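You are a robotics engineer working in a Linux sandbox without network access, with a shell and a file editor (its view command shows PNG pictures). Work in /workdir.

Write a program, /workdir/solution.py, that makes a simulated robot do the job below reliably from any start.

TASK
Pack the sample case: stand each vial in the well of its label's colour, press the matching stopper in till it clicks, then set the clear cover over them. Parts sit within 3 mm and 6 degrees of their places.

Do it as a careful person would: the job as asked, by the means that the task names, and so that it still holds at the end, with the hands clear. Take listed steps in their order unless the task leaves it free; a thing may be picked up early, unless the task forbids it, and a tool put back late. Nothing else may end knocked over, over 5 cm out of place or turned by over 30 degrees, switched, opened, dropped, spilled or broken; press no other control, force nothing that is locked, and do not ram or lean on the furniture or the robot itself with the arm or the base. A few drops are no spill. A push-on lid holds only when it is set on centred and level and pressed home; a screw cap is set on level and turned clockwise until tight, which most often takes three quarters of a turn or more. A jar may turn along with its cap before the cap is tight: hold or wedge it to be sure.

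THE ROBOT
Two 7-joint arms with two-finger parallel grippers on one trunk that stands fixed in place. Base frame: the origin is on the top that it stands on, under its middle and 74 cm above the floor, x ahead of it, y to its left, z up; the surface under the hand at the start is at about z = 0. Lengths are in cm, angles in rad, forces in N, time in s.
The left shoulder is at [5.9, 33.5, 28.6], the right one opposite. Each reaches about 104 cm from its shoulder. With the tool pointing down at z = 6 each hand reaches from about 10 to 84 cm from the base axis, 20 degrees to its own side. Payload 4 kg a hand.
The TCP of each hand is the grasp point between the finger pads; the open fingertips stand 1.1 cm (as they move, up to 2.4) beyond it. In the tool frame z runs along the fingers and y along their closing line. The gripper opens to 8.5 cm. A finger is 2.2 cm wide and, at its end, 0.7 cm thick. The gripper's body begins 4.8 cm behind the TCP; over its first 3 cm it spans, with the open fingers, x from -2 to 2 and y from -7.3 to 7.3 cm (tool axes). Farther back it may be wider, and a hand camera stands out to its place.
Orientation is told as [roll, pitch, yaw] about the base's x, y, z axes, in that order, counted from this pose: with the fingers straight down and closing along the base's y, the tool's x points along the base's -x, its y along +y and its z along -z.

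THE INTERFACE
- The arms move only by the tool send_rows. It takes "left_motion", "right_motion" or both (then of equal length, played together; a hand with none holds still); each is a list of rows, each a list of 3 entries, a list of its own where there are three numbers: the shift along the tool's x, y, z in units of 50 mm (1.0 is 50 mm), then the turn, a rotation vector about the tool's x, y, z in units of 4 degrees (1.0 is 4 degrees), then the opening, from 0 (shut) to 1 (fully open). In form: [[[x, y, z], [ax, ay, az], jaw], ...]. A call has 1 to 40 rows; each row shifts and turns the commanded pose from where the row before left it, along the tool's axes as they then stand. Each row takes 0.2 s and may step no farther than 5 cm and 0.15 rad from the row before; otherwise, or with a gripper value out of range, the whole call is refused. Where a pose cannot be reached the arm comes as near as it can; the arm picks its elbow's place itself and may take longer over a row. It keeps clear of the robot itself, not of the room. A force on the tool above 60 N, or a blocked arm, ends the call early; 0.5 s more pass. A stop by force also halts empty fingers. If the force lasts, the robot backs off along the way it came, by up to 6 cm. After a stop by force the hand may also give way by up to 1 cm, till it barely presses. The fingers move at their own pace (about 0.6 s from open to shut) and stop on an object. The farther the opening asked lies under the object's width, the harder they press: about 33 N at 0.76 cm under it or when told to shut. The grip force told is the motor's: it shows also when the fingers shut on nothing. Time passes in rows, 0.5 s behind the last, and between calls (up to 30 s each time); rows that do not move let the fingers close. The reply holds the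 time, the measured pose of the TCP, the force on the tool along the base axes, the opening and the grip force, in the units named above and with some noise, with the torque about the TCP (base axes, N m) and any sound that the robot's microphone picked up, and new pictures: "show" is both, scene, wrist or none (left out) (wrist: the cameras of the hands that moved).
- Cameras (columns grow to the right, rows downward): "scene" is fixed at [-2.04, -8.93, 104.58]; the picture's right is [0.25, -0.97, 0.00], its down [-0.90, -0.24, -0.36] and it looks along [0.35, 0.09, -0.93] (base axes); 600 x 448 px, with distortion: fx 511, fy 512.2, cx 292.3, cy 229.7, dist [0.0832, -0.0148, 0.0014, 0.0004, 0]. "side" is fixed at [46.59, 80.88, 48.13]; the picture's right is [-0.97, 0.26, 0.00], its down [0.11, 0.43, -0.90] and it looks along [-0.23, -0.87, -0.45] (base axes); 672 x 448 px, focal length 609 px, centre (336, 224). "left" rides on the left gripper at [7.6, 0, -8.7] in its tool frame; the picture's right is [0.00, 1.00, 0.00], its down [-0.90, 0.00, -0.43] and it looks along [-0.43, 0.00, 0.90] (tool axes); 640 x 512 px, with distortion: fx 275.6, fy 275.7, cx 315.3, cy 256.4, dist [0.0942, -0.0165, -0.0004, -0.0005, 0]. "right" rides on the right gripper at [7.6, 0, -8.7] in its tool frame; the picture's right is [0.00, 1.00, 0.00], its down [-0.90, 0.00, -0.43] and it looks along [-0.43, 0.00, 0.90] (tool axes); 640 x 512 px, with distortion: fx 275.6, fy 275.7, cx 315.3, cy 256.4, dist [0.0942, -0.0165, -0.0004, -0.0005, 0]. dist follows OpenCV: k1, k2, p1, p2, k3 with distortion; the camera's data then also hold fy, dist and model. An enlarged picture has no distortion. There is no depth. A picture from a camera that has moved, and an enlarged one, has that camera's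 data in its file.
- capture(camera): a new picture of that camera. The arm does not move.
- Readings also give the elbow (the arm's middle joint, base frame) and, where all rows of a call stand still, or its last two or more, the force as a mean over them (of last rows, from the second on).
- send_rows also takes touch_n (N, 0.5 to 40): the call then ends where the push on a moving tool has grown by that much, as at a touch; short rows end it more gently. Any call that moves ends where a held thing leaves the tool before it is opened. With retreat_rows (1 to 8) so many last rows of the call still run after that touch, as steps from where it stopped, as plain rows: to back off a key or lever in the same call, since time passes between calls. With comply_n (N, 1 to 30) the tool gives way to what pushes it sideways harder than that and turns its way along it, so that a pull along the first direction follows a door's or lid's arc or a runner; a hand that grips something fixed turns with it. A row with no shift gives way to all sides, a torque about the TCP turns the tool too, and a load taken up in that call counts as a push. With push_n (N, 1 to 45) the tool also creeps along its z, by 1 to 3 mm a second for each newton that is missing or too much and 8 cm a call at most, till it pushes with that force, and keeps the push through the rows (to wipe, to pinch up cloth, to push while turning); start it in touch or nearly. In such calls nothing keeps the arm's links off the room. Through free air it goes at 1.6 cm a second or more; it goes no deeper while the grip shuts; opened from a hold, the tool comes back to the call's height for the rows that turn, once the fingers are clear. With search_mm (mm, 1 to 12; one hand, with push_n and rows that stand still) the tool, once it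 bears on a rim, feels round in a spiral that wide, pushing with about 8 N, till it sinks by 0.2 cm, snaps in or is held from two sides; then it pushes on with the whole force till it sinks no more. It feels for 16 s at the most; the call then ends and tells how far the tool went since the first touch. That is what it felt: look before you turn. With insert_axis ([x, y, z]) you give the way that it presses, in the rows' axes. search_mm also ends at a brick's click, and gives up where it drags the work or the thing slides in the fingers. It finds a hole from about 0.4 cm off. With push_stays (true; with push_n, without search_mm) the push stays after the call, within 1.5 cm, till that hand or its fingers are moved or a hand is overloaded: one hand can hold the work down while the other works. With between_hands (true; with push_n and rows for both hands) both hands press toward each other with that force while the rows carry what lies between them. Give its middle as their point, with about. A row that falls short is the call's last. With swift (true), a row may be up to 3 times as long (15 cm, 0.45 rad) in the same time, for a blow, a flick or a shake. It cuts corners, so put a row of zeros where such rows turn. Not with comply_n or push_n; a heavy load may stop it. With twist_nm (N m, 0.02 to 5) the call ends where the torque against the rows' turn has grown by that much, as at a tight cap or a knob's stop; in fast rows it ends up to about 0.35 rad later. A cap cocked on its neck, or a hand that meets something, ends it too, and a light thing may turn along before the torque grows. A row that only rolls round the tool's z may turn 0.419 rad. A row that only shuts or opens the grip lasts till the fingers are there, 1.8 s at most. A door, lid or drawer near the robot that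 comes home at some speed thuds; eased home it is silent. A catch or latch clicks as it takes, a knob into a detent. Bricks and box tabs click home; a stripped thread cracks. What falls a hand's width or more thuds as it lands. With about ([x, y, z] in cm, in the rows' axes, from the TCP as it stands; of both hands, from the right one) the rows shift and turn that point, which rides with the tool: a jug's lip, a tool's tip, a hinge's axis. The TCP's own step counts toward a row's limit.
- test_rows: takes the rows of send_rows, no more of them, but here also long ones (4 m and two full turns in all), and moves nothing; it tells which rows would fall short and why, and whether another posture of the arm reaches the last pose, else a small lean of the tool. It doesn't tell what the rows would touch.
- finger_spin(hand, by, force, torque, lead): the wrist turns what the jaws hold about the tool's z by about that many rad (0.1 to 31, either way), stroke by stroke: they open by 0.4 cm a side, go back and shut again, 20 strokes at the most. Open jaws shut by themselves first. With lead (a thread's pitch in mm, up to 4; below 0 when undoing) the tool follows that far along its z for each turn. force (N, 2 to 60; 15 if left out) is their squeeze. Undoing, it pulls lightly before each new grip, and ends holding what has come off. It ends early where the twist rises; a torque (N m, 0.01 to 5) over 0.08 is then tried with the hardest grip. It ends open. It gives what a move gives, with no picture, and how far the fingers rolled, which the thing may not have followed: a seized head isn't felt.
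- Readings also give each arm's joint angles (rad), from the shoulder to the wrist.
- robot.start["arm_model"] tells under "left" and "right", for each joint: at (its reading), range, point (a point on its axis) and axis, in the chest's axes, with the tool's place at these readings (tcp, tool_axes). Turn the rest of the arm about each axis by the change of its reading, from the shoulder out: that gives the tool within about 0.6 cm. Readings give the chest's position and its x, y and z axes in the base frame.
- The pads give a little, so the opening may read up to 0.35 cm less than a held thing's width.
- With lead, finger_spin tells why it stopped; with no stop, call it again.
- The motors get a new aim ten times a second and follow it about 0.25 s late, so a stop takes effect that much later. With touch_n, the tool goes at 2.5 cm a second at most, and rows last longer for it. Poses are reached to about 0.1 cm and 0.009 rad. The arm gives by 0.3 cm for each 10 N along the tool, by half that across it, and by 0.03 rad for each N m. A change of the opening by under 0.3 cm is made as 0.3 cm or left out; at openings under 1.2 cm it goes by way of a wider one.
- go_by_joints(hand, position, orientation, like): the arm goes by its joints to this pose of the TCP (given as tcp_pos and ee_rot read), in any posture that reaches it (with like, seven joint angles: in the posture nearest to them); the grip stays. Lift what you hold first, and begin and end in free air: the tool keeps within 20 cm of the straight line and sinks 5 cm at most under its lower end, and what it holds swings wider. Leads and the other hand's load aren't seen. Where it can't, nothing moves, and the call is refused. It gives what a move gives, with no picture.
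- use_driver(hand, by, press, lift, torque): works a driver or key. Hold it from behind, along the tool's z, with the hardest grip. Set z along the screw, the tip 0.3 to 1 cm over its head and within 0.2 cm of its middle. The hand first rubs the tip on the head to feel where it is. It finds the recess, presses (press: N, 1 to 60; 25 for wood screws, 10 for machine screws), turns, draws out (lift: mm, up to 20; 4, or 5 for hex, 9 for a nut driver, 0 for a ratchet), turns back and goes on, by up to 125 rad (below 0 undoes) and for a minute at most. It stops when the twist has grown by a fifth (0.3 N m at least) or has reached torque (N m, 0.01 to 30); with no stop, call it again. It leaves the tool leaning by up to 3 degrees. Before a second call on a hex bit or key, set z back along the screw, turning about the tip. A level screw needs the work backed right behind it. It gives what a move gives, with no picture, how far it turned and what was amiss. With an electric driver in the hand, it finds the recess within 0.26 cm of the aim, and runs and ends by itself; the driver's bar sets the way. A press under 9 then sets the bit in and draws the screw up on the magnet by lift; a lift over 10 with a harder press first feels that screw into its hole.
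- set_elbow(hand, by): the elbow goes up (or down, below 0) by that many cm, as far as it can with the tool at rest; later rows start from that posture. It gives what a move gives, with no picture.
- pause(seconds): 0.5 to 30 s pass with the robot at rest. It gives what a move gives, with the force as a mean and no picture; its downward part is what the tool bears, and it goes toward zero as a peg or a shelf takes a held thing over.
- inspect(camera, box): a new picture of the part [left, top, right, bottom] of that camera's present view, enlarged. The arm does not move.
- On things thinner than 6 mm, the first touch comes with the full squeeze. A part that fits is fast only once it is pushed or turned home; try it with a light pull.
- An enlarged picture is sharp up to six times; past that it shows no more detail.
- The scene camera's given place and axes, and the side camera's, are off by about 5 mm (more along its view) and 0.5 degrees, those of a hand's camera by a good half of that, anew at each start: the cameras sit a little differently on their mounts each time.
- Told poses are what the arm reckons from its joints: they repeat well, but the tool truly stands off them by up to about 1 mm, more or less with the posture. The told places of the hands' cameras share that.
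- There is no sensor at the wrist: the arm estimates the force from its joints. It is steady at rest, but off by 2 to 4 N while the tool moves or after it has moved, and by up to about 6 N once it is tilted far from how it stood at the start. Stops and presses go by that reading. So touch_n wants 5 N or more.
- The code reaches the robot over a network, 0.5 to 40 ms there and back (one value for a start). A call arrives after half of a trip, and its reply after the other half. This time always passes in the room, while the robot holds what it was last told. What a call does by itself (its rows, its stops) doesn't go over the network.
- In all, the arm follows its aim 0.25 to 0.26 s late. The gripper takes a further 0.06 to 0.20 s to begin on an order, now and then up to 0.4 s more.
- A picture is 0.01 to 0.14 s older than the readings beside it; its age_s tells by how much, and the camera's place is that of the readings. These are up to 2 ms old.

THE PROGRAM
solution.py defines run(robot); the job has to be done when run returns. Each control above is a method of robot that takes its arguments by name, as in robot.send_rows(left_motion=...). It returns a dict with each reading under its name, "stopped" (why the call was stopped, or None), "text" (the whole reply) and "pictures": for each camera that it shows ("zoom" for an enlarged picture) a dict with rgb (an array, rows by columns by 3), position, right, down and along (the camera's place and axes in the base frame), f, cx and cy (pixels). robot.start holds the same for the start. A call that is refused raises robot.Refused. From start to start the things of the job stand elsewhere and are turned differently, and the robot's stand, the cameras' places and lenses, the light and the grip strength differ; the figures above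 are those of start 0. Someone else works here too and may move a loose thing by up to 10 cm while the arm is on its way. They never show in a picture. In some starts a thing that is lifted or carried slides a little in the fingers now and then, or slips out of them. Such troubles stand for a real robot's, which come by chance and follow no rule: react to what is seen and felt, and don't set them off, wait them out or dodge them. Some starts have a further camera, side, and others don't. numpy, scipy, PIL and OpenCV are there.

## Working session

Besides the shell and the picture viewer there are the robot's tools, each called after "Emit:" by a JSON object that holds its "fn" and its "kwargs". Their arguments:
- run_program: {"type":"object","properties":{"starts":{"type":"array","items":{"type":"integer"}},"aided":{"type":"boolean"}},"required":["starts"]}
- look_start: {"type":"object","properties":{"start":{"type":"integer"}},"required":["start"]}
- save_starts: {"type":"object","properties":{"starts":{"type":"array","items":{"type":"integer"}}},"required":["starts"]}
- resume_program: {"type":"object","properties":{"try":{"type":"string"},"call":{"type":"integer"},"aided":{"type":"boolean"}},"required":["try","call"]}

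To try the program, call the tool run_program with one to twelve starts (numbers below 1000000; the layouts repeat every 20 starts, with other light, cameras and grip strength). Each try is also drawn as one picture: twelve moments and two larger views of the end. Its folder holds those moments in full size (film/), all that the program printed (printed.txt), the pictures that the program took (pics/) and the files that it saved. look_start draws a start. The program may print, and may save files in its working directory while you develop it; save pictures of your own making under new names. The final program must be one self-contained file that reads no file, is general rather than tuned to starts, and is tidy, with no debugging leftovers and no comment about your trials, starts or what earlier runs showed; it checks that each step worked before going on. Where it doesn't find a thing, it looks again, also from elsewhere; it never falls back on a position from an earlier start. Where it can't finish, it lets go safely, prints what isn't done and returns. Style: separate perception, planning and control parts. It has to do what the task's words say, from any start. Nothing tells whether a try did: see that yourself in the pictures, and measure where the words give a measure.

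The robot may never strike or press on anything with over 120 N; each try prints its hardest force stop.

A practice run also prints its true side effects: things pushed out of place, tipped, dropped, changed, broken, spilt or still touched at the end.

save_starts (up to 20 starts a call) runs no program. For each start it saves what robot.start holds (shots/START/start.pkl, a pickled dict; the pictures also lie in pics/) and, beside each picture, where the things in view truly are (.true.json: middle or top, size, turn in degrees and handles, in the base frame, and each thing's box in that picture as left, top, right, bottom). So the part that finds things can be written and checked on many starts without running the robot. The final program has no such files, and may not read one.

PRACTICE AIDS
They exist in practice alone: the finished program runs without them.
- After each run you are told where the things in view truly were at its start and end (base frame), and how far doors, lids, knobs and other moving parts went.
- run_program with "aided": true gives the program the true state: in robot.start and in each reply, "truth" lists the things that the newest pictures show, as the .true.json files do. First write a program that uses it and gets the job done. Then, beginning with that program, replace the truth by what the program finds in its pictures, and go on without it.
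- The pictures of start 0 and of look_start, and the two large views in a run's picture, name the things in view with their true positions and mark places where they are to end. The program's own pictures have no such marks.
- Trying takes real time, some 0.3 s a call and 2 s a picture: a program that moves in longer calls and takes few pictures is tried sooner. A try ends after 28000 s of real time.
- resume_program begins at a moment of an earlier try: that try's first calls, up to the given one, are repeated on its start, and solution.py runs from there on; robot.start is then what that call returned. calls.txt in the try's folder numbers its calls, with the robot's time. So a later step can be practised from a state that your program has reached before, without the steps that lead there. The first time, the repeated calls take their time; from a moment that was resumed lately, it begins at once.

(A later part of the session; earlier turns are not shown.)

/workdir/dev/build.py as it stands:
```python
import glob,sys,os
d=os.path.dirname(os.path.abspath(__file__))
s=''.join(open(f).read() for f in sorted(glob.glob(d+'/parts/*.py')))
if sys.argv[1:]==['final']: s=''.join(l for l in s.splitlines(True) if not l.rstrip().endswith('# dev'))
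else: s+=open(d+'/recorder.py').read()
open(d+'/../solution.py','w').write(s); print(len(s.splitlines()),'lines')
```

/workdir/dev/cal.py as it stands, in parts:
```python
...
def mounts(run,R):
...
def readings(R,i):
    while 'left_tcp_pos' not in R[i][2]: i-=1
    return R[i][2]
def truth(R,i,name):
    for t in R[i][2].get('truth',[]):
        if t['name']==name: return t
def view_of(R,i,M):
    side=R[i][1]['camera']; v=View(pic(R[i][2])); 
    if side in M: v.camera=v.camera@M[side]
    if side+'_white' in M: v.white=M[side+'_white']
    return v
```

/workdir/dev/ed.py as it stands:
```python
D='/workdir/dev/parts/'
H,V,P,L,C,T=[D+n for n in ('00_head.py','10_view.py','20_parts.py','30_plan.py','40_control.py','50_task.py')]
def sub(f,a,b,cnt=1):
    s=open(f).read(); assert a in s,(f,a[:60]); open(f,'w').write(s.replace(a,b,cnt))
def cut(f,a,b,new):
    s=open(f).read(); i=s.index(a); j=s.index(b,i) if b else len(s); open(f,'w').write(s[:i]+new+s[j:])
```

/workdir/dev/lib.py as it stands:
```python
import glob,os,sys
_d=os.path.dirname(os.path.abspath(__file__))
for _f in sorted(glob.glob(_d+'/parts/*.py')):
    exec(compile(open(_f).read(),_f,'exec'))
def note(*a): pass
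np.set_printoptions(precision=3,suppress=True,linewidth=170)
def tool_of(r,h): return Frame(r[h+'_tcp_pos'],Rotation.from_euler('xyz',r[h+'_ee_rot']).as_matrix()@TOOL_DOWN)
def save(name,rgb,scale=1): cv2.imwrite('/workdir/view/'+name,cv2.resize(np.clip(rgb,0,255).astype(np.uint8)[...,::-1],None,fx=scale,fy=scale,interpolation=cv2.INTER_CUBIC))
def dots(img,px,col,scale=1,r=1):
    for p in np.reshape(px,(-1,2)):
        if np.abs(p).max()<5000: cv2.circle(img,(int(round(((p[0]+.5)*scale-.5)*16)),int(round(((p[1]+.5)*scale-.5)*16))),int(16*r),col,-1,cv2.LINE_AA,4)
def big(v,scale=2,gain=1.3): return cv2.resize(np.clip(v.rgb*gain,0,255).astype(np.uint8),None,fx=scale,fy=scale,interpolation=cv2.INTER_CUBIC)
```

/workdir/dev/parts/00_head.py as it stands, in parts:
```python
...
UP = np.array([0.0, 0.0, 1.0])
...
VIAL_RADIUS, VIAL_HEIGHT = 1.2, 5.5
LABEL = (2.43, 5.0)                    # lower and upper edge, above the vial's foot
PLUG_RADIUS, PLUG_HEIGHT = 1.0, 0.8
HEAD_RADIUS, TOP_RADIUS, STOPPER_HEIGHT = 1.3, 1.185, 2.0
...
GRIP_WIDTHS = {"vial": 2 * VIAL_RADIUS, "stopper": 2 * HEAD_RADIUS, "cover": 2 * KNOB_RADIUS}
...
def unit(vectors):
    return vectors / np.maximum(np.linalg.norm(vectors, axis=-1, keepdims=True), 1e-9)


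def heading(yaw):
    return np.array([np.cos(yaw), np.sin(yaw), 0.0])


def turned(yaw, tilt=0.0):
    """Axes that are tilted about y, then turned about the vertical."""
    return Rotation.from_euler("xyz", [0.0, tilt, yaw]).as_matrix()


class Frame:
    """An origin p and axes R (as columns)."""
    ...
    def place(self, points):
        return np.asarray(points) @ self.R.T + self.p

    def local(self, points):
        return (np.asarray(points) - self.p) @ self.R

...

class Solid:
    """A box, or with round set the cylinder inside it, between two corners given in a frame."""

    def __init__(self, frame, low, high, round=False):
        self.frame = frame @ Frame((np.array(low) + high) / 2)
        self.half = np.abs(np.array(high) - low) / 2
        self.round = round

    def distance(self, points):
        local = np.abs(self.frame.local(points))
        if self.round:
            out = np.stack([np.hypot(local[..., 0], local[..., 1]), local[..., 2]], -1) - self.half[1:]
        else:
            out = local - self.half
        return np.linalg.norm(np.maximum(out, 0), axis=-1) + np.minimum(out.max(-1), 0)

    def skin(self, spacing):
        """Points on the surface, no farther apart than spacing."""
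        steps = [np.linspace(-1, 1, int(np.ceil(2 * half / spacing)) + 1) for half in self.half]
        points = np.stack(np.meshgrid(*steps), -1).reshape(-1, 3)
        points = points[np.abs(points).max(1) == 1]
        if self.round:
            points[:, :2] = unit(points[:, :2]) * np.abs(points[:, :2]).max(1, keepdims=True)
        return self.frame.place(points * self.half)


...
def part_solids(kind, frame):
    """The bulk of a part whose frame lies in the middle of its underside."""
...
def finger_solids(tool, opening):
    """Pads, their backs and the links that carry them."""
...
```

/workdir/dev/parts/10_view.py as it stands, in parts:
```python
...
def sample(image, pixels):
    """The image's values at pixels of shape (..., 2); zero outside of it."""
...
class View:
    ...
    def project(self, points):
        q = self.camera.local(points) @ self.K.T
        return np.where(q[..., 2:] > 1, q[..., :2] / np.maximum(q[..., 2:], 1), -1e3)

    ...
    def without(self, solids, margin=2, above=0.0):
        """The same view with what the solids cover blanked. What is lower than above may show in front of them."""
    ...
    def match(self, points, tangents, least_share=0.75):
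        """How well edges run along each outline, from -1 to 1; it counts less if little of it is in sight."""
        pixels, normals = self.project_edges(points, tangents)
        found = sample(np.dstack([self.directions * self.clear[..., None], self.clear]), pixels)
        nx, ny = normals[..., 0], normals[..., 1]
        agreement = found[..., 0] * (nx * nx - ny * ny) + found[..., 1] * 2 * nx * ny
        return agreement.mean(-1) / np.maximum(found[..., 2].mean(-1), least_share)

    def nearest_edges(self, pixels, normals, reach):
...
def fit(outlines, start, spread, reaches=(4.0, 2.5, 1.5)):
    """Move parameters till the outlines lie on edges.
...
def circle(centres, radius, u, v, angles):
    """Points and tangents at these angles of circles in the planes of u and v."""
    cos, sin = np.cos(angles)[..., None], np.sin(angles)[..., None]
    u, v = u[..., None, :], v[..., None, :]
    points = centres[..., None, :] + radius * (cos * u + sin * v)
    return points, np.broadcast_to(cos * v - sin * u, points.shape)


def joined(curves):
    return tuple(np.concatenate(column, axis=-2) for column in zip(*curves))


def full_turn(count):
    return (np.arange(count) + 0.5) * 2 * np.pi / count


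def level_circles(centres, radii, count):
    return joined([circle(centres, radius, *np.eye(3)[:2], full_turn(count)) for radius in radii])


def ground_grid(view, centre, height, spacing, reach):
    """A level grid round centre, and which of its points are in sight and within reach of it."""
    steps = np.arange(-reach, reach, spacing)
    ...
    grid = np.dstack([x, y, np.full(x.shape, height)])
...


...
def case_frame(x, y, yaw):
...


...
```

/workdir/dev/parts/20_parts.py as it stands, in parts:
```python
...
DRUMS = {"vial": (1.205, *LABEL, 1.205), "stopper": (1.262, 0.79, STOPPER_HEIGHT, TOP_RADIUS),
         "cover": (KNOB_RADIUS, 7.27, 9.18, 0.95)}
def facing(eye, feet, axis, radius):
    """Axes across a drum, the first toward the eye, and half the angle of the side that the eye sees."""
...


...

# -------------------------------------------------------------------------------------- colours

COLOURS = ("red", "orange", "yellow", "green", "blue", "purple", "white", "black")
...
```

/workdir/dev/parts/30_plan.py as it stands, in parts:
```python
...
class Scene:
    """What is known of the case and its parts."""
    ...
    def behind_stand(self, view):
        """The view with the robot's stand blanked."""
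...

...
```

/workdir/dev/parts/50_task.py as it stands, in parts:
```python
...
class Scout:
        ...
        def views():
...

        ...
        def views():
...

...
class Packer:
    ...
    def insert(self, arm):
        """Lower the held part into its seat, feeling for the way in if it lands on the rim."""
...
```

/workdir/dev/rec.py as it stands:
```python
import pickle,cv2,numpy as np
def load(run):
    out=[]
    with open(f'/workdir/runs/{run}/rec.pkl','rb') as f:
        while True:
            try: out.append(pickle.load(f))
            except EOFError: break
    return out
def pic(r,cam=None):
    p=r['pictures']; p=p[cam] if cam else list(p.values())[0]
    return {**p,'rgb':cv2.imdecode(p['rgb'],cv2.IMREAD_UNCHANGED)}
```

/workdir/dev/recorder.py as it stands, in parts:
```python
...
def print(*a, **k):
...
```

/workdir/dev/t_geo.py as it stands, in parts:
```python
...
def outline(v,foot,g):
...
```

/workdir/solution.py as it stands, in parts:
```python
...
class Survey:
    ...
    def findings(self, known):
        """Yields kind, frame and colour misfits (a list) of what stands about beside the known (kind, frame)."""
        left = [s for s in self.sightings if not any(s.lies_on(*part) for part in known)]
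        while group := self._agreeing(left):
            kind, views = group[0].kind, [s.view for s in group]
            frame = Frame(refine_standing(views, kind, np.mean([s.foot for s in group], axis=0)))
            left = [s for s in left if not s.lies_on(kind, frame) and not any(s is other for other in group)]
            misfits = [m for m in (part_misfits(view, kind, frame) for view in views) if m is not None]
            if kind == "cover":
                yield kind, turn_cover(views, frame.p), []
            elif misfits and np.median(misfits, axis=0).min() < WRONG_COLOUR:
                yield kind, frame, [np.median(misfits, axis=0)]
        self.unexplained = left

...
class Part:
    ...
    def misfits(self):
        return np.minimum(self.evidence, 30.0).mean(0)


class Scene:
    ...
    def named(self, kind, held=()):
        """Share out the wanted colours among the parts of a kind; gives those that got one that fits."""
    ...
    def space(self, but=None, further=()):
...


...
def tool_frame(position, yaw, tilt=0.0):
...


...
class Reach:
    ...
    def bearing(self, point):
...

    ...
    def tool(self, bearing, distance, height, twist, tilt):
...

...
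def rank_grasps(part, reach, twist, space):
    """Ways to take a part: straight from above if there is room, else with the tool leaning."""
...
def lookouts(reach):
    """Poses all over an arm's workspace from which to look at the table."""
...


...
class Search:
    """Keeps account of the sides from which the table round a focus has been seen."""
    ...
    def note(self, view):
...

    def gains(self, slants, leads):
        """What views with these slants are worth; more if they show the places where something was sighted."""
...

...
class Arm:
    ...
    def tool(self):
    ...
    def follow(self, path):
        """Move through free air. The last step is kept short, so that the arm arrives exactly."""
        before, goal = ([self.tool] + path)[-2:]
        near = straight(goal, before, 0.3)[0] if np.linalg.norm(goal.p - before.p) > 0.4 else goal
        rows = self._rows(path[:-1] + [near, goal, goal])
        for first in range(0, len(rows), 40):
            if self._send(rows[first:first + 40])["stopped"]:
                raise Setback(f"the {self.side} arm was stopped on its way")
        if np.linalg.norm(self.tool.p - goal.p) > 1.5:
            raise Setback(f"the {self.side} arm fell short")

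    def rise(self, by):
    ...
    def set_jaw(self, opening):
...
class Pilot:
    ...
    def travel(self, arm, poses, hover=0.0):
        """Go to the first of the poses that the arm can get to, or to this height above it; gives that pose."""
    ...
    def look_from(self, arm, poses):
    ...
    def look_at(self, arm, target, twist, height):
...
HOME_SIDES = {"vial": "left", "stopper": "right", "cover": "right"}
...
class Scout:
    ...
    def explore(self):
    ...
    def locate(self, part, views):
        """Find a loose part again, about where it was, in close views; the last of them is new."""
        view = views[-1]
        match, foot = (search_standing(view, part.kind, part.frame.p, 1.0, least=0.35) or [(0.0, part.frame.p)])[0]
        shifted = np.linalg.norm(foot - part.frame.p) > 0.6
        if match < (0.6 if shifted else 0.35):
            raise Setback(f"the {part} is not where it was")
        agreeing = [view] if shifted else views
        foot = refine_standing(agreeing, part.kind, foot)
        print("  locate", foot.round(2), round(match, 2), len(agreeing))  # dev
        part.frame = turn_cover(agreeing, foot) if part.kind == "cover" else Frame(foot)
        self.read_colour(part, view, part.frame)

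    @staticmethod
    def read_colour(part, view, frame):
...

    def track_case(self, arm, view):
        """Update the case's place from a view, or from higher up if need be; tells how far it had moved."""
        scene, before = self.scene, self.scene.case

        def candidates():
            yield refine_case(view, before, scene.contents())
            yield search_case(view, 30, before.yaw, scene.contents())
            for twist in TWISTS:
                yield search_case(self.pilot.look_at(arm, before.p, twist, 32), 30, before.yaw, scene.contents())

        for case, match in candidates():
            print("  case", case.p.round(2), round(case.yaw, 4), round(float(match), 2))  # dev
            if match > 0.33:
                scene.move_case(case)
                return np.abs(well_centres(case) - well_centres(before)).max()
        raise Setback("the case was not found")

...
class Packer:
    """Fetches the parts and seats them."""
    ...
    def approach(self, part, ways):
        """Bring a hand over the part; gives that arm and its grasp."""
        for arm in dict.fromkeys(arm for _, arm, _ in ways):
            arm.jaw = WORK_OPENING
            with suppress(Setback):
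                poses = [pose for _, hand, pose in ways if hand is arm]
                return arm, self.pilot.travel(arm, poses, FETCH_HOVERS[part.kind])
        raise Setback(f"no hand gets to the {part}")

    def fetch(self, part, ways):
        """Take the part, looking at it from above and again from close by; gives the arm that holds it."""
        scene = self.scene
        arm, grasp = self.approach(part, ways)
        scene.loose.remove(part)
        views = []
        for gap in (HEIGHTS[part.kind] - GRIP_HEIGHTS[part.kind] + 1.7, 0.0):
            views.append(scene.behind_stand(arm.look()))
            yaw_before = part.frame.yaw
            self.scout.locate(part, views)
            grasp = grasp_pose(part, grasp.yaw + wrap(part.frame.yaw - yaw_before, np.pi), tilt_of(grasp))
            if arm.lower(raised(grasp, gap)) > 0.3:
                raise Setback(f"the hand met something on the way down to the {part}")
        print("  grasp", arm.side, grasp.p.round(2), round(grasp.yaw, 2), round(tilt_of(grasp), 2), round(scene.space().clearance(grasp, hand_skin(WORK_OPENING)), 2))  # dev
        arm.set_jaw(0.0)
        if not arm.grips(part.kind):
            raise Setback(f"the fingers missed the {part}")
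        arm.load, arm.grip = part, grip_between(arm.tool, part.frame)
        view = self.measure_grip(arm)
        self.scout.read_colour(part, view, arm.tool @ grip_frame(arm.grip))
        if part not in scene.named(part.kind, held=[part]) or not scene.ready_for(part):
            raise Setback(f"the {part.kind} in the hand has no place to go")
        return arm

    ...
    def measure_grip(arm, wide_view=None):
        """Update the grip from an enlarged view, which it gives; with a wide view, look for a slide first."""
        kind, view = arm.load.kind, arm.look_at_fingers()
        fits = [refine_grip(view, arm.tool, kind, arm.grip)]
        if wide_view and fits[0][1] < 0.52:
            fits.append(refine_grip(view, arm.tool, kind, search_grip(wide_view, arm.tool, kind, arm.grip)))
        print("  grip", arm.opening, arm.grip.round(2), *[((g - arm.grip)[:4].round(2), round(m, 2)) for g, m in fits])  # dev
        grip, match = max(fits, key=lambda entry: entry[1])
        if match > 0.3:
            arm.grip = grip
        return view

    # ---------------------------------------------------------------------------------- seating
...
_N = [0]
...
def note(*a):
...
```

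View /workdir/view/a.png

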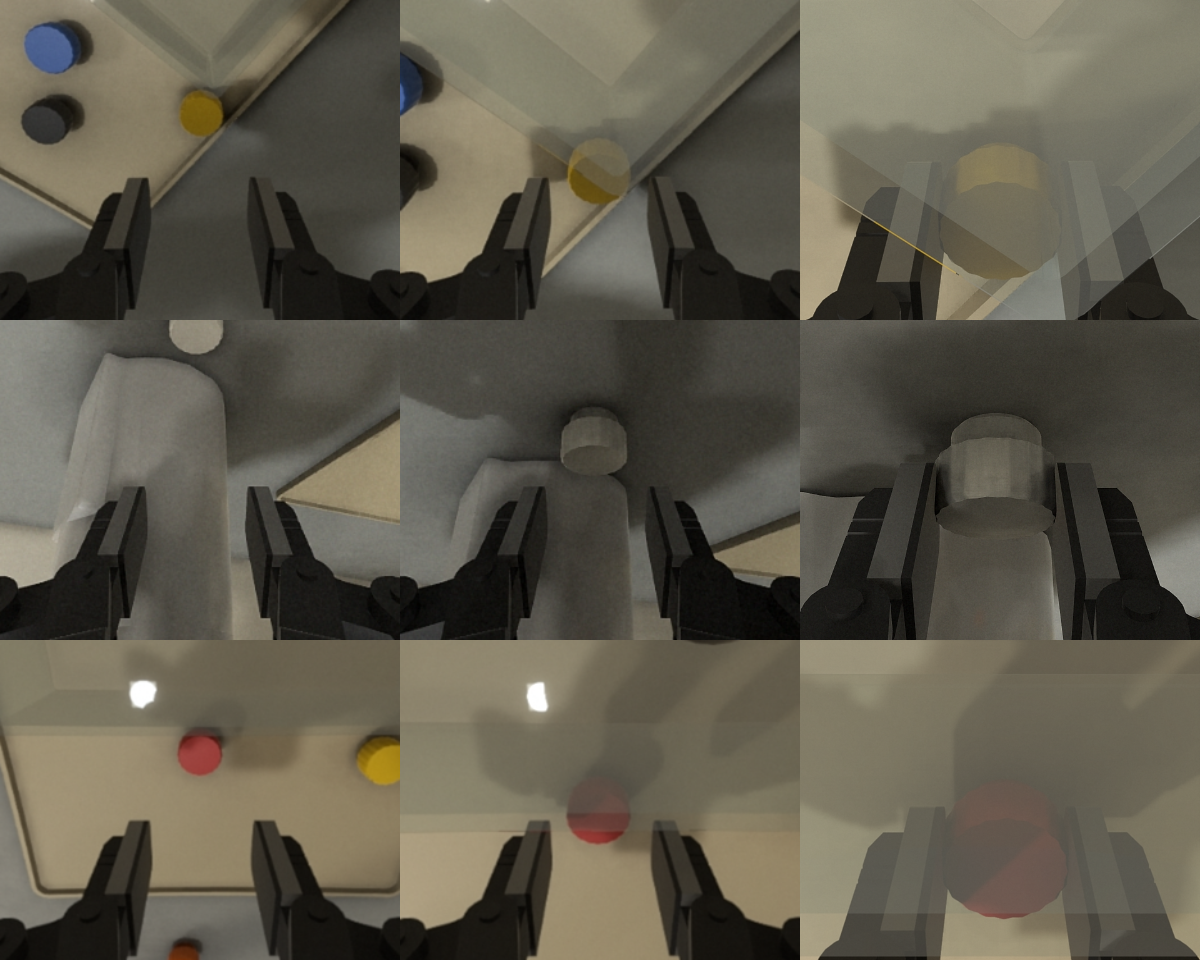

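```bash
cd /workdir; cat > /tmp/a.py <<'E'
import sys; sys.path.insert(0,'/workdir/dev')
from cal import *
rows=[]
for run,name,lo,hi in (('009_start5','yellow vial',118,555),('009_start8','purple vial',59,443),('009_start7','orange vial',101,471),('009_start5','purple stopper',373,400),('009_start17','black stopper',307,322)):
    R=load(run); M=mounts(run,R); c=[]
    for i in range(lo,hi):
        if R[i][0]!='capture': continue
        t=truth(R,i,name)
        if not t: continue
        v=view_of(R,i,M); p=np.array(t['centre']); d=np.linalg.norm(p-v.camera.p); px=v.project(p)
        if d<36 and 60<px[0]<580 and 60<px[1]<330: c.append((i,v,px,d,t))
        if len(c)>=5: break
    print(run,name,[(i,round(d)) for i,_,_,d,_ in c],c[0][4])
    row=[cv2.resize(cv2.getRectSubPix(v.rgb,(int(2600/d),)*2,tuple(px)),(240,240),interpolation=cv2.INTER_CUBIC) for i,v,px,d,t in c]
    rows.append(np.hstack(row+[np.zeros((240,240,3),np.float32)]*(5-len(row))))
save('a.png',np.vstack(rows)*1.2)
for run,i in (('009_start5',117),('009_start5',372),('009_start7',100),('009_start8',57),('009_start14',384),('009_start17',305)):
    R=load(run); k=R[i][1]; h='left' if 'left_motion' in k else 'right'
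    j=max(a for a in range(i) if R[a][0]=='send_rows' and R[a][2][h+'_opening']>3)+1
    print(run,i,'grasp at',R[j][2]['clock'],R[j][2][h+'_tcp_pos'],'before',readings(R,i-1)['clock'],'stop',R[i][2]['clock'],R[i][2][h+'_tcp_pos'],len(k[h+'_motion']),R[i][2]['stopped'][:20],R[i][2][h+'_opening'],R[j][2][h+'_grasp_force'])
E
python3 /tmp/a.py
```

```text
009_start5 yellow vial [(123, 30), (126, 30), (129, 31), (132, 32), (135, 33)] {'name': 'yellow vial', 'centre': [34.1, 20.8, 1.6], 'size': [2.4, 2.4, 5.5], 'yaw': 38.0, 'tilt': 90, 'foot_top_z': [0.3, 2.9]}
009_start8 purple vial [(61, 35), (64, 29), (68, 31), (72, 31), (83, 35)] {'name': 'purple vial', 'centre': [31.2, 7.9, 1.2], 'size': [2.4, 2.4, 5.5], 'yaw': 80.0, 'tilt': 90, 'foot_top_z': [0.0, 2.5]}
009_start7 orange vial [(104, 30), (108, 30), (111, 29), (114, 33), (117, 35)] {'name': 'orange vial', 'centre': [39.1, 23.7, 1.6], 'size': [2.4, 2.4, 5.5], 'yaw': 31.0, 'tilt': 90, 'foot_top_z': [0.2, 3.0]}
009_start5 purple stopper [(378, 30), (382, 31)] {'name': 'purple stopper', 'centre': [17.1, -17.5, 1.0], 'size': [2.6, 2.6, 2.0], 'yaw': -2.0, 'tilt': 180, 'foot_top_z': [0.0, 2.0]}
009_start17 black stopper [(309, 30), (312, 33), (315, 20), (317, 15)] {'name': 'black stopper', 'centre': [28.8, -33.8, 1.7], 'size': [2.6, 2.6, 2.0], 'yaw': -58.0, 'tilt': 90, 'foot_top_z': [-0.1, 3.5]}
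009_start5 117 grasp at 186.2 [27.56, 28.66, 5.64] before 186.2 stop 188.7 [34.24, 20.29, 15.54] 19 stopped in row 9 (le 0.0 43.6
009_start5 372 grasp at 623.4 [11.61, -20.71, 3.57] before 623.4 stop 624.8 [11.67, -20.65, 13.94] 20 stopped in row 5 (le 0.0 44.1
009_start7 100 grasp at 150.5 [33.72, 32.16, 5.74] before 150.5 stop 152.7 [37.49, 22.81, 15.74] 18 stopped in row 9 (le 0.0 28.6
009_start8 57 grasp at 92.1 [46.85, 15.73, 5.66] before 92.1 stop 94.4 [42.28, 8.07, 15.72] 17 stopped in row 9 (le 0.0 28.0
009_start14 384 grasp at 516.7 [46.97, -31.32, 10.42] before 516.7 stop 518.0 [46.88, -31.34, 18.95] 18 stopped in row 4 (ri 0.0 27.9
009_start17 305 grasp at 444.7 [13.05, -42.71, 3.52] before 444.7 stop 448.3 [33.01, -28.55, 13.85] 26 stopped in row 15 (r 0.0 37.7
```

View /workdir/view/a.png

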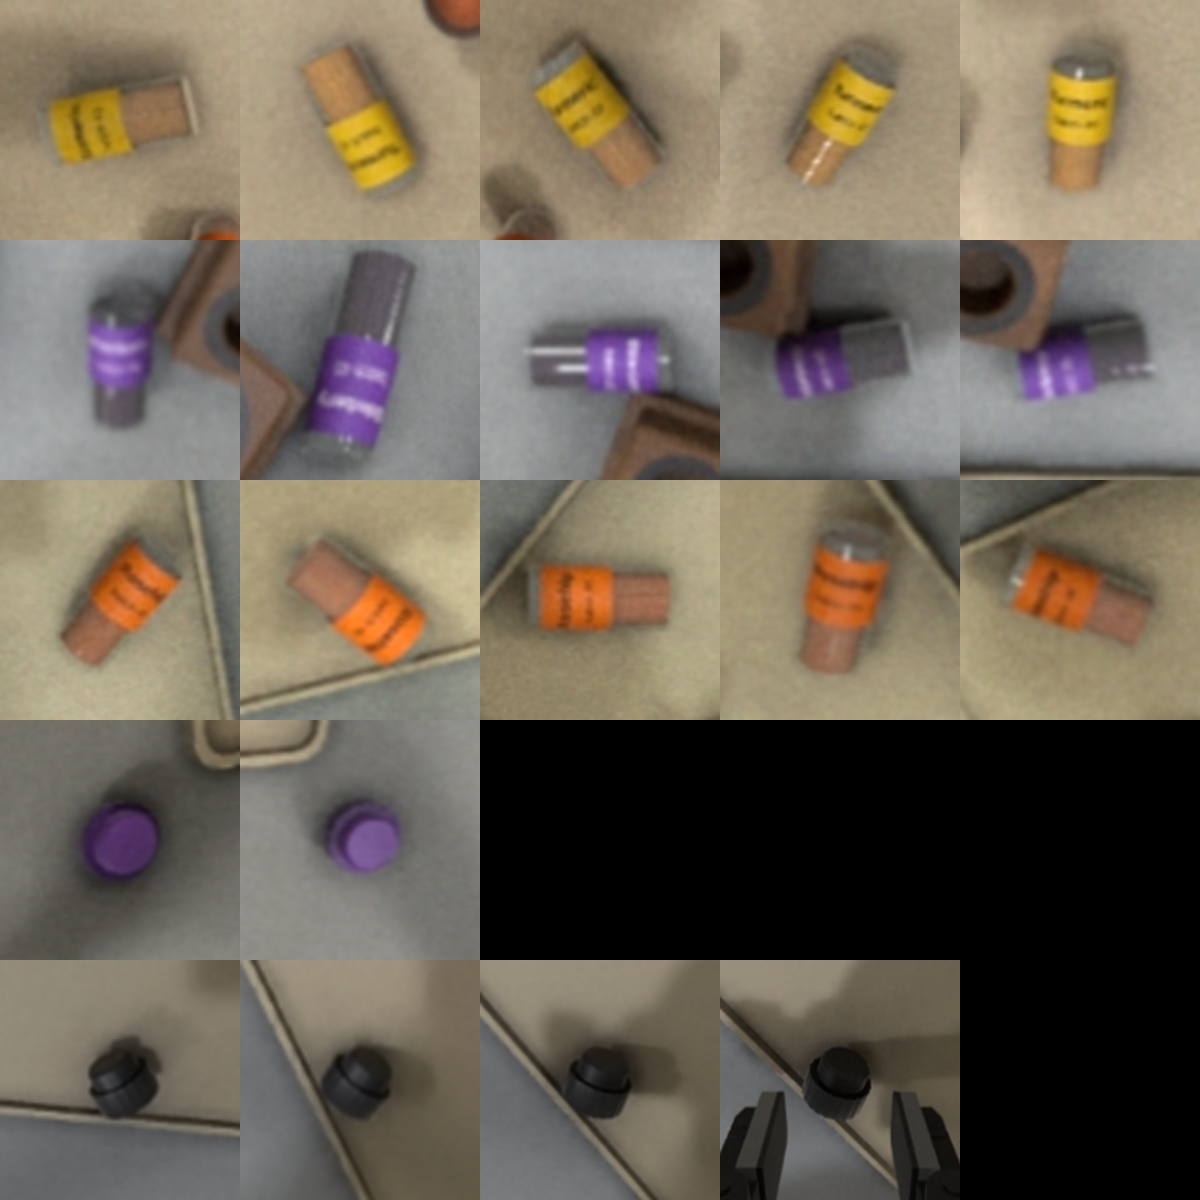

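```bash
cd /workdir; cp -r dev/parts dev/parts_v2; cat > /tmp/e.py <<'E'
import sys; sys.path.insert(0,'/workdir/dev')
from ed import *
# colours only from afar
sub(L,'''        return np.minimum(self.evidence, 30.0).mean(0)''','''        return np.median(np.minimum(self.evidence, 30.0), axis=0)''')
sub(P,'''                yield kind, frame, [np.median(misfits, axis=0)]''','''                yield kind, frame, misfits''')
cut(T,'''        self.read_colour(part, view, part.frame)

''','''    def track_case''','''
''')
cut(T,'''        view = self.measure_grip(arm)
        self.scout.read_colour''','''        return arm

    @staticmethod
    def measure_grip''','''        self.measure_grip(arm)
''')
sub(T,'''        """Update the grip from an enlarged view, which it gives; with a wide view, look for a slide first."""''','''        """Update the grip from an enlarged view; with a wide view, look for a slide first."""''')
sub(T,'''            arm.grip = grip
        return view
''','''            arm.grip = grip
''')
sub(C,'''        if np.linalg.norm(self.tool.p - goal.p) > 1.5:''','''        if np.linalg.norm(self.tool.p - goal.p) > 2.0:''')
E
python3 /tmp/e.py; python3 dev/build.py; cat > dev/x_drop.py <<'E'

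def _real_run(robot):
    rng=np.random.default_rng(int(abs(robot.start['left_tcp_pos'][0]*1000)))
    pk=Packer(robot); sc=pk.scene; pk.scout.explore(); spots=[]
    for kind in ('stopper','vial'):
        for part in sc.named(kind):
            try:
                arm=pk.rig.arms[HOME_SIDES[kind]]
                ways=[(c,arm,p) for c,p in rank_grasps(part,arm.reach,arm.twist,sc.space(but=part))]
                if not ways or ways[0][0]>2: continue
                arm=pk.fetch(part,ways)
                for _ in range(200):
                    xy=np.array([rng.uniform(18,46),sc.case.p[1]+arm.sign*rng.uniform(2,32)])
                    if all(np.linalg.norm(xy-s)>7 for s in spots) and min(np.linalg.norm(xy-p.frame.p[:2]) for p in sc.loose)>4: break
                spots.append(xy)
                tilt=rng.uniform(-.5,.5)
                pk.pilot.travel(arm,[tool_frame((*xy,rng.uniform(14,17)),arm.reach.bearing(xy)+tw,t) for t in (tilt,0) for tw in (3.1,2.2,4.0)])
                arm.set_jaw(8.5); arm.load=None; print('dropped',part,xy)
            except Setback as e:
                print('Setback',e); arm.load=None; arm.set_jaw(4.); arm.rise(14-arm.tool.p[2])
    note('views',_N[0])
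    for side in ('left','right'):
        arm=pk.rig.arms[side]; se=Search(sc.case.p+(0,16*arm.sign,0),14.)
        for _ in range(7):
            g=se.gains(pk.scout.slants[arm],[])
            with suppress(Setback): se.note(pk.pilot.look_from(arm,(pk.scout.lookouts[arm][i] for i in np.argsort(-g))))
        note('close',_N[0])
        T=[t for t in robot.capture(camera='scene')['truth']]
        for t in T:
            if t['tilt']>20 and ('vial' in t['name'])==(side=='left'):
                for tw in (2.0,4.2):
                    with suppress(Setback):
                        v=pk.pilot.look_at(arm,np.array(t['centre']),tw,24); c=v.project(np.array(t['centre'])).round().astype(int)
                        robot.inspect(camera=side,box=[int(c[0]-70),int(c[1]-56),int(c[0]+70),int(c[1]+56)])
E
cat dev/x_drop.py >> solution.py
```

```text
1662 lines
```

Emit:
{"fn": "run_program", "kwargs": {"starts": [20,43,66], "aided": true}}

```text
start 20: the program ran to its end; ended at 512 s after 349 calls; force stops 0; side effects: stopper blue on the floor; picture: runs/010_start20/film.png
truly, at the start (base frame, cm): sample case middle [33.8, -6.0, 1.6], turned -174.0 degrees; black vial middle [42.1, 24.4, 3.2], turned 72.0 degrees; yellow vial middle [41.8, 12.2, 3.2], turned 24.0 degrees; green vial middle [47.0, 23.6, 3.2], turned 104.0 degrees; red vial middle [42.3, 32.2, 3.2], turned -86.0 degrees; purple vial middle [44.4, 17.5, 3.2], turned 176.0 degrees; orange vial middle [35.4, 20.2, 3.2], turned 179.0 degrees; white vial middle [36.4, 14.7, 3.2], turned -95.0 degrees; blue vial middle [31.9, 12.7, 3.2], turned 98.0 degrees; case cover middle [44.8, -33.4, 5.0], turned -103.0 degrees; black stopper middle [16.1, -24.2, 1.0], turned 129.0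 degrees; yellow stopper middle [31.5, -41.2, 1.4], turned -140.0 degrees; green stopper middle [35.8, -22.7, 1.4], turned -12.0 degrees; red stopper middle [47.4, -18.9, 1.0], turned 73.0 degrees; purple stopper middle [18.8, -33.9, 1.0], turned 26.0 degrees; orange stopper middle [29.0, -32.9, 1.4], turned 39.0 degrees
truly, at the end (base frame, cm): sample case middle [33.8, -6.0, 1.6], turned -174.0 degrees; black vial middle [24.4, 1.0, 1.2], turned 84.0 degrees; yellow vial middle [25.9, 31.9, 1.6], turned 97.0 degrees; green vial middle [33.8, 27.2, 1.6], turned 148.0 degrees; red vial middle [46.4, -3.7, 1.2], turned -86.0 degrees; purple vial middle [20.2, -2.9, 1.2], turned 95.0 degrees; orange vial middle [16.1, 18.3, 1.2], turned -144.0 degrees; white vial middle [16.5, 11.8, 1.2], turned -142.0 degrees; blue vial middle [32.8, 2.6, 1.2], turned -16.0 degrees; case cover middle [44.8, -33.4, 5.0], turned -103.0 degrees; black stopper middle [16.0, -26.1, 1.0], turned 136.0 degrees; yellow stopper middle [15.0, -23.4, 1.5], turned 33.0 degrees; green stopper middle [39.6, -24.7, 1.4], turned -174.0 degrees; red stopper middle [57.3, -15.6, 1.0], turned -145.0 degrees; purple stopper middle [18.8, -33.9, 1.0], turned 26.0 degrees; orange stopper middle [7.0, -43.8, 1.0], turned -161.0 degrees
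real 411 calls 349

start 43: the program ran to its end; ended at 508 s after 370 calls; force stops 0; side effects: none; picture: runs/010_start43/film.png
truly, at the start (base frame, cm): sample case middle [27.4, -4.4, 1.6], turned 53.0 degrees; black vial middle [38.9, 35.0, 3.2], turned -54.0 degrees; yellow vial middle [51.3, 25.8, 3.2], turned 167.0 degrees; green vial middle [38.6, 15.8, 3.2], turned -85.0 degrees; red vial middle [47.9, 16.3, 3.2], turned -137.0 degrees; purple vial middle [33.3, 12.2, 3.2], turned -6.0 degrees; orange vial middle [43.6, 11.8, 3.2], turned 10.0 degrees; white vial middle [37.4, 25.9, 3.2], turned 7.0 degrees; blue vial middle [49.0, 32.4, 3.2], turned -70.0 degrees; case cover middle [44.1, -31.5, 5.0], turned -86.0 degrees; black stopper middle [26.8, -40.9, 1.4], turned 42.0 degrees; yellow stopper middle [36.0, -39.7, 1.4], turned 129.0 degrees; green stopper middle [33.7, -23.9, 1.4], turned -86.0 degrees; red stopper middle [34.1, -29.5, 1.4], turned -86.0 degrees; purple stopper middle [26.0, -27.3, 1.4], turned -62.0 degrees; orange stopper middle [12.1, -21.0, 1.0], turned 29.0 degrees
truly, at the end (base frame, cm): sample case middle [27.4, -4.4, 1.6], turned 53.0 degrees; black vial middle [13.6, 14.3, 1.2], turned -51.0 degrees; yellow vial middle [31.5, 19.5, 1.6], turned 138.0 degrees; green vial middle [29.1, 23.4, 1.6], turned -152.0 degrees; red vial middle [22.3, 4.3, 1.2], turned 179.0 degrees; purple vial middle [12.0, -8.5, 1.2], turned 57.0 degrees; orange vial middle [16.4, 25.6, 1.2], turned 97.0 degrees; white vial middle [34.4, 14.8, 1.6], turned 67.0 degrees; blue vial middle [40.6, -15.5, 1.2], turned -37.0 degrees; case cover middle [44.1, -31.5, 5.0], turned -86.0 degrees; black stopper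 middle [32.3, -42.2, 1.4], turned -145.0 degrees; yellow stopper middle [19.4, -31.7, 1.0], turned 71.0 degrees; green stopper middle [44.6, -16.1, 1.3], turned -55.0 degrees; red stopper middle [11.9, -13.4, 1.0], turned 146.0 degrees; purple stopper middle [20.1, -26.2, 1.0], turned 10.0 degrees; orange stopper middle [12.1, -21.0, 1.0], turned 29.0 degrees
real 406 calls 370

start 66: the program ran to its end; ended at 539 s after 382 calls; force stops 0; side effects: none; picture: runs/010_start66/film.png
truly, at the start (base frame, cm): sample case middle [32.3, -2.9, 1.6], turned 14.0 degrees; black vial middle [46.3, 11.7, 3.2], turned 94.0 degrees; yellow vial middle [34.9, 11.8, 3.2], turned 94.0 degrees; green vial middle [44.1, 20.9, 3.2], turned -6.0 degrees; red vial middle [35.2, 18.7, 3.2], turned -174.0 degrees; purple vial middle [31.3, 18.2, 3.2], turned -6.0 degrees; orange vial middle [46.1, 16.1, 3.2], turned 107.0 degrees; white vial middle [39.7, 21.0, 3.2], turned -32.0 degrees; blue vial middle [33.9, 33.6, 3.2], turned 171.0 degrees; case cover middle [47.2, -35.8, 5.0], turned 87.0 degrees; black stopper middle [27.9, -45.8, 1.4], turned -112.0 degrees; yellow stopper middle [35.1, -42.3, 1.4], turned -91.0 degrees; green stopper middle [35.7, -22.7, 1.4], turned 70.0 degrees; red stopper middle [35.2, -29.2, 1.4], turned 104.0 degrees; purple stopper middle [16.5, -18.6, 1.0], turned 99.0 degrees; orange stopper middle [18.9, -27.3, 1.0], turned 52.0 degrees
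truly, at the end (base frame, cm): sample case middle [32.3, -2.9, 1.6], turned 14.0 degrees; black vial middle [16.7, 12.9, 1.2], turned 22.0 degrees; yellow vial middle [17.0, 28.6, 1.2], turned -122.0 degrees; green vial middle [39.4, 21.3, 1.6], turned 74.0 degrees; red vial middle [42.0, 6.1, 1.2], turned 59.0 degrees; purple vial middle [15.9, 21.7, 1.2], turned -63.0 degrees; orange vial middle [24.2, 7.6, 1.2], turned 120.0 degrees; white vial middle [18.8, 18.3, 1.2], turned -23.0 degrees; blue vial middle [42.0, 27.7, 1.6], turned 105.0 degrees; case cover middle [47.2, -35.8, 5.0], turned 87.0 degrees; black stopper middle [48.4, -12.0, 1.0], turned -46.0 degrees; yellow stopper middle [24.2, -33.2, 1.5], turned -78.0 degrees; green stopper middle [56.3, -16.8, 1.3], turned 117.0 degrees; red stopper middle [23.5, -28.3, 1.0], turned 152.0 degrees; purple stopper middle [44.3, -8.5, 1.0], turned -154.0 degrees; orange stopper middle [16.8, -28.1, 1.0], turned 52.0 degrees
real 431 calls 382
```

```bash
cd /workdir; cat > /tmp/a.py <<'E'
import sys; sys.path.insert(0,'/workdir/dev')
from cal import *
tiles=[]
for run in ('010_start20','010_start43','010_start66'):
    R=load(run); last={}
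    for n,k,r in R:
        if isinstance(r,dict):
            for t in r.get('truth',[]): last[t['name']]=t
    L=[l.split() for l in open(f'/workdir/runs/{run}/log.txt') if 'dropped' in l]
    print(run,[(l[2][:3]+l[3][0],last[l[2]+' '+l[3]]['tilt'],int(np.linalg.norm(np.array(last[l[2]+' '+l[3]]['centre'][:2])-[float(x) for x in ' '.join(l[4:]).strip('[] ').split()]))) for l in L if l[2]+' '+l[3] in last])
    z=[pic(r)['rgb'] for n,k,r in R if n=='inspect' and k['box'][2]-k['box'][0]==140 and isinstance(r,dict)]
    print(len(z),z[0].shape); tiles+=[cv2.resize(a,(175,140),interpolation=cv2.INTER_AREA) for a in z[::2]]
tiles+=[tiles[0]*0]*(-len(tiles)%7)
save('a.png',np.vstack([np.hstack(tiles[i:i+7]) for i in range(0,len(tiles),7)])*1.2)
E
python3 /tmp/a.py
```

```text
010_start20 [('gres', 180, 12), ('reds', 180, 13), ('yels', 140, 11), ('oras', 180, 21), ('bluv', 90, 10), ('whiv', 90, 4), ('purv', 90, 3), ('yelv', 90, 8), ('blav', 90, 9), ('orav', 90, 2), ('redv', 90, 3), ('grev', 90, 5)]
22 (512, 640, 3)
010_start43 [('gres', 90, 20), ('reds', 180, 8), ('purs', 0, 1), ('yels', 180, 24), ('blas', 180, 7), ('purv', 90, 13), ('grev', 90, 5), ('bluv', 90, 18), ('yelv', 90, 12), ('blav', 90, 6), ('whiv', 90, 4), ('redv', 90, 10), ('orav', 90, 4)]
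24 (512, 640, 3)
010_start66 [('gres', 90, 17), ('reds', 180, 7), ('yels', 151, 2), ('purs', 180, 7), ('blas', 0, 3), ('yelv', 90, 8), ('redv', 90, 3), ('purv', 90, 12), ('whiv', 90, 2), ('grev', 90, 4), ('bluv', 90, 1), ('orav', 90, 7), ('blav', 90, 7)]
24 (512, 640, 3)
```

View /workdir/view/a.png

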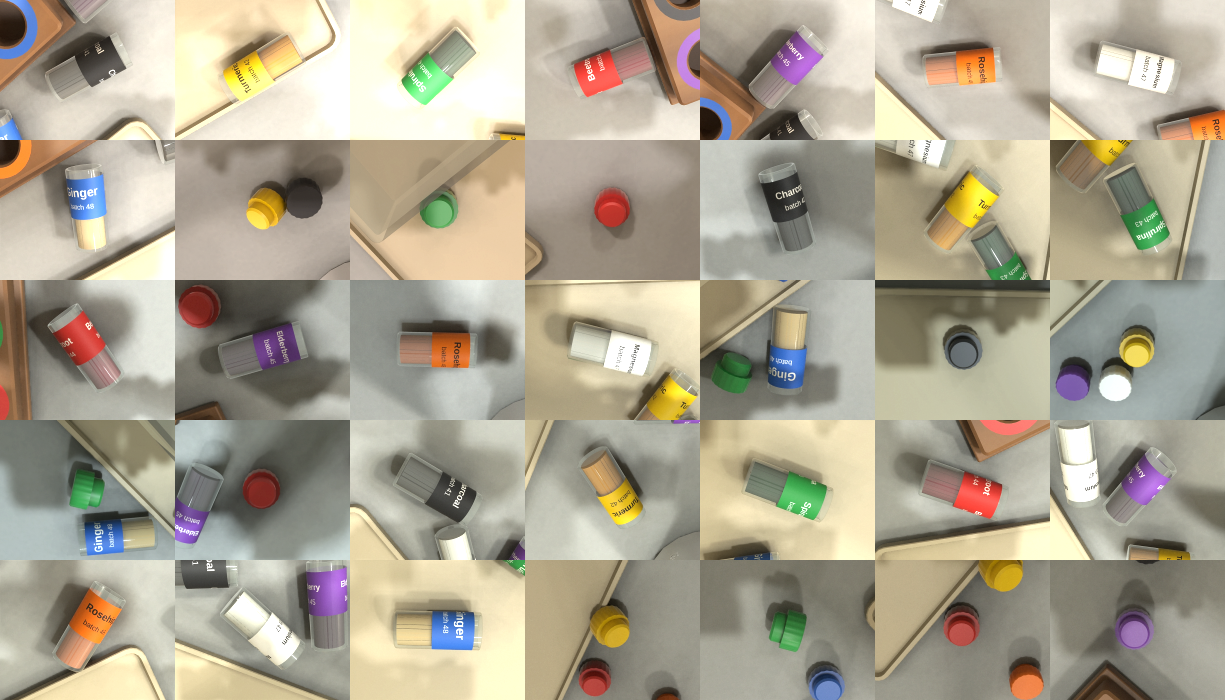

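```bash
cd /workdir; cat > /tmp/e.py <<'E'
import sys; sys.path.insert(0,'/workdir/dev')
from ed import *
sub(H,'''class Solid:''','''def along(axis, foot=(0, 0, 0)):
    """A frame with this z axis."""
    return Frame(foot, turned(np.arctan2(axis[1], axis[0]), np.arctan2(np.hypot(axis[0], axis[1]), axis[2])))


class Solid:''')
sub(V,'''        found = sample(np.dstack([self.directions * self.clear[..., None], self.clear]), pixels)
        nx, ny = normals[..., 0], normals[..., 1]
        agreement = found[..., 0] * (nx * nx - ny * ny) + found[..., 1] * 2 * nx * ny
        return agreement.mean(-1) / np.maximum(found[..., 2].mean(-1), least_share)
''','''        found, clear = sample(self.directions, pixels), sample(self.clear, pixels)
        nx, ny = normals[..., 0], normals[..., 1]
        agreement = found[..., 0] * (nx * nx - ny * ny) + found[..., 1] * 2 * nx * ny
        return (agreement * clear).mean(-1) / np.maximum(clear.mean(-1), least_share)
''')
sub(P,'''# -------------------------------------------------------------------------------------- colours
''','''# -------------------------------------------------------------------------------------- fallen parts

# The narrower drum under the first: a vial's contents, a stopper's plug. Radius, lower and upper end.
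NECKS = {"vial": (1.0, 0.2, LABEL[0]), "stopper": (0.97, 0.0, PLUG_HEIGHT)}
MIDDLES = {"vial": VIAL_HEIGHT / 2, "stopper": STOPPER_HEIGHT / 2}


def about(kind, middle, axis):
    """The frame of a part with this middle and axis."""
    return along(axis, middle - MIDDLES[kind] * unit(axis))


def body_edges(kind, eye, spacing):
    """The rims and flanks of both of a part's drums, in its own frame, with the eye given in that frame."""
    radius, low, high, top_radius = DRUMS[kind]
    neck_radius, bottom, _ = NECKS[kind]
    curves = [level_circles(z * UP, (r,), int(2 * np.pi * r / spacing))
              for r, z in ((top_radius, high), (radius, low), (neck_radius, bottom))]
    for r, start, end in (DRUMS[kind][:3], NECKS[kind]):
        u, v, half = facing(eye, np.zeros(3), UP, r)
        heights = np.linspace(start, end, 2 * int((end - start) / spacing) + 1)[1::2]
        points = circle(heights[:, None] * UP, r, u, v, half * np.array([-1, 1]))[0].reshape(-1, 3)
        curves.append((points, np.broadcast_to(UP, points.shape)))
    return joined(curves)


def body_outline(kind, eye, frame, spacing=0.38):
    """The edges of a part that show from the eye, whichever way it lies, in the part's frame."""
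    eye = frame.local(eye)
    points, tangents = body_edges(kind, eye, spacing)
    rays = unit(eye - points)
    ahead = points + np.array([0.15, 0.4, 0.8, 1.3, 2.0, 2.8])[:, None, None] * rays
    shows = np.abs((rays * tangents).sum(1)) < 0.9
    for radius, low, high in (DRUMS[kind][:3], NECKS[kind]):
        inside = (np.hypot(ahead[..., 0], ahead[..., 1]) < radius - 0.04) & (low < ahead[..., 2]) & (ahead[..., 2] < high)
        shows &= ~inside.any(0)
    return points[shows], tangents[shows]


def placed(frame, outline):
    return frame.place(outline[0]), outline[1] @ frame.R.T


def body_match(views, kind, frame):
    """The mean match of a part's whole body over these views."""
    return np.mean([view.match(*placed(frame, body_outline(kind, view.camera.p, frame, 0.15))) for view in views])


def refine_body(views, kind, frame, reaches=(3.0, 2.0, 1.5)):
    """Fit a part's place and the way that it points."""
    middle = frame @ Frame(MIDDLES[kind] * UP)

    def moved(q):
        return Frame(middle.p + q[:3], middle.R @ Rotation.from_rotvec((*q[3:], 0.0)).as_matrix()) @ Frame(-MIDDLES[kind] * UP)

    shapes = [body_outline(kind, view.camera.p, frame, 0.15) for view in views]
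    spread = (0.5, 0.5, 0.1 if len(views) == 1 else 0.5, 0.2, 0.2)
    return moved(fit(lambda q: [(view, *placed(moved(q), shape)) for view, shape in zip(views, shapes)],
                     np.zeros(5), spread, reaches))


def resting_ways(kind):
    """The axes with which a part may come to rest, each with the height of its middle."""
    radius = GRIP_WIDTHS[kind] / 2
    ways = [(heading(yaw), radius) for yaw in full_turn(24 if kind == "vial" else 12)] + [(UP, MIDDLES[kind])]
    return ways + [(-UP, MIDDLES[kind])] * (kind == "stopper")


def search_fallen(view, kind, floor, reach, least=0.5):
    """The frames of what looks like a part lying any way on a floor at this height, with their matches."""
    grid, seen = ground_grid(view, view.camera.p, floor, 0.25, reach)
    ways = resting_ways(kind)
    scores = np.zeros(seen.shape + (len(ways),), np.float32)
    for row, column in product(range(0, len(grid), 20), repeat=2):
        tile = np.s_[row:row + 20, column:column + 20]
        places = grid[tile][seen[tile]]
        for index, (axis, height) in enumerate(ways if len(places) else []):
            frame = about(kind, places.mean(0) + height * UP, axis)
            points, tangents = placed(frame, body_outline(kind, view.camera.p, frame))
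            scores[tile][seen[tile], index] = view.match(points + (places - places.mean(0))[:, None], tangents)
    best = scores.max(-1)
    peaks = (best == ndimage.maximum_filter(best, 7)) & (best > least - 0.1)
    found = []
    for peak in np.argwhere(peaks)[np.argsort(-best[peaks])[:16]]:
        axis, height = ways[scores[tuple(peak)].argmax()]
        frame = refine_body([view], kind, about(kind, grid[tuple(peak)] + height * UP, axis))
        found.append((body_match([view], kind, frame), frame))
    return sorted((entry for entry in found if entry[0] > least), key=lambda entry: -entry[0])


# -------------------------------------------------------------------------------------- colours
''')
E
python3 /tmp/e.py; cat > dev/fallen.py <<'E'
import sys,time,pickle; sys.path.insert(0,'/workdir/dev')
from cal import *
def dataset(run):
    R=load(run); M=mounts(run,R); marks=[]
    with open(f'/workdir/runs/{run}/notes.pkl','rb') as g:
        while g.peek(1):
            n=pickle.load(g)
            if n[1] in('views','close'): marks.append(n[0])
    last={}
    for n,k,r in R[marks[0]:]:
        if isinstance(r,dict):
            for t in r.get('truth',[]): last[t['name']]=t
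    scene=Scene([(6,33),(6,-33)],[(42,20,28)]); far={'left':[],'right':[]}; close=[]
    for i in range(marks[0]+1,len(R)):
        n,k,r=R[i]
        if n not in('capture','inspect') or k['camera']=='scene' or not isinstance(r,dict): continue
        side=k['camera']; rd=readings(R,i); tool=tool_of(rd,side)
        v=scene.behind_stand(view_of(R,i,M).without(finger_solids(tool,rd[side+'_opening']))); v.index=i
        if n=='capture' and len(far[side])<7 and abs(tool.p[2]-21)<.5: far[side].append(v)
        else: close.append((n,v))
    c=last['sample case']
    return far,close,last,case_frame(*c['centre'][:2],np.radians(c['yaw']))
def nearest(T,kind,p):
    return min(((np.linalg.norm(np.array(t['centre'])-p),n) for n,t in T.items() if kind in n))
if __name__=='__main__':
    run,side,kind=sys.argv[1:4]
    far,close,T,case=dataset(run); ims=[]
    for v in far[side][:4]:
        t=time.time(); F=search_fallen(v.without(part_solids('case',case)),kind,0.2,27); print(round(time.time()-t,1),end=' ')
        im=big(v,2,1.1)
        for m,f in F:
            d,n=nearest(T,kind,f.place(MIDDLES[kind]*UP))
            print(f'{m:.2f}',(f'{n[:3]} d{d:.1f} {np.degrees(np.arccos(f.axis[2])):.0f}/{T[n]["tilt"]}' if d<1 else '--'),end=' | ')
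            dots(im,v.project(placed(f,body_outline(kind,v.camera.p,f,.2))[0]),(255,0,255) if m>.62 else (0,255,255),2,1)
        print(); ims.append(cv2.resize(im,None,fx=.6,fy=.6,interpolation=cv2.INTER_AREA))
    save('a.png',np.vstack([np.hstack(ims[:2]),np.hstack(ims[2:])]))
E
python3 dev/fallen.py 010_start43 right stopper; python3 dev/fallen.py 010_start43 left vial
```

```text
1.6 0.82 bla d0.5 3/180 | 0.81 red d0.7 4/180 | 0.80 ora d0.4 2/0 | 0.77 yel d0.4 2/180 | 0.70 pur d0.3 3/0 | 0.64 -- | 0.54 -- | 0.52 -- | 
2.0 0.89 yel d0.5 8/180 | 0.82 -- | 0.78 ora d0.7 15/0 | 0.71 pur d0.3 3/0 | 0.61 -- | 0.60 gre d0.1 10/90 | 0.57 -- | 0.57 -- | 
1.6 0.93 red d0.5 5/180 | 0.84 ora d0.4 3/0 | 0.70 pur d0.4 4/0 | 0.67 -- | 0.58 -- | 0.52 -- | 0.52 -- | 
1.9 0.93 bla d0.3 8/180 | 0.81 -- | 0.66 gre d0.5 8/90 | 0.62 -- | 0.54 -- | 0.50 -- | 
3.5 0.77 gre d0.2 88/90 | 0.76 whi d0.2 89/90 | 0.73 bla d0.3 91/90 | 0.68 red d0.3 91/90 | 0.68 ora d0.2 90/90 | 0.63 yel d0.3 91/90 | 0.52 -- | 0.50 -- | 
3.3 0.73 ora d0.3 96/90 | 0.70 bla d0.2 92/90 | 0.68 yel d0.4 97/90 | 0.66 red d0.3 90/90 | 0.65 gre d0.3 88/90 | 0.64 whi d0.3 90/90 | 0.62 -- | 
3.4 0.71 gre d0.3 90/90 | 0.67 whi d0.3 87/90 | 0.64 yel d0.3 90/90 | 0.62 -- | 0.61 red d0.7 91/90 | 
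3.3 0.70 blu d0.2 87/90 | 0.69 pur d0.3 90/90 | 0.58 red d0.4 87/90 | 
```

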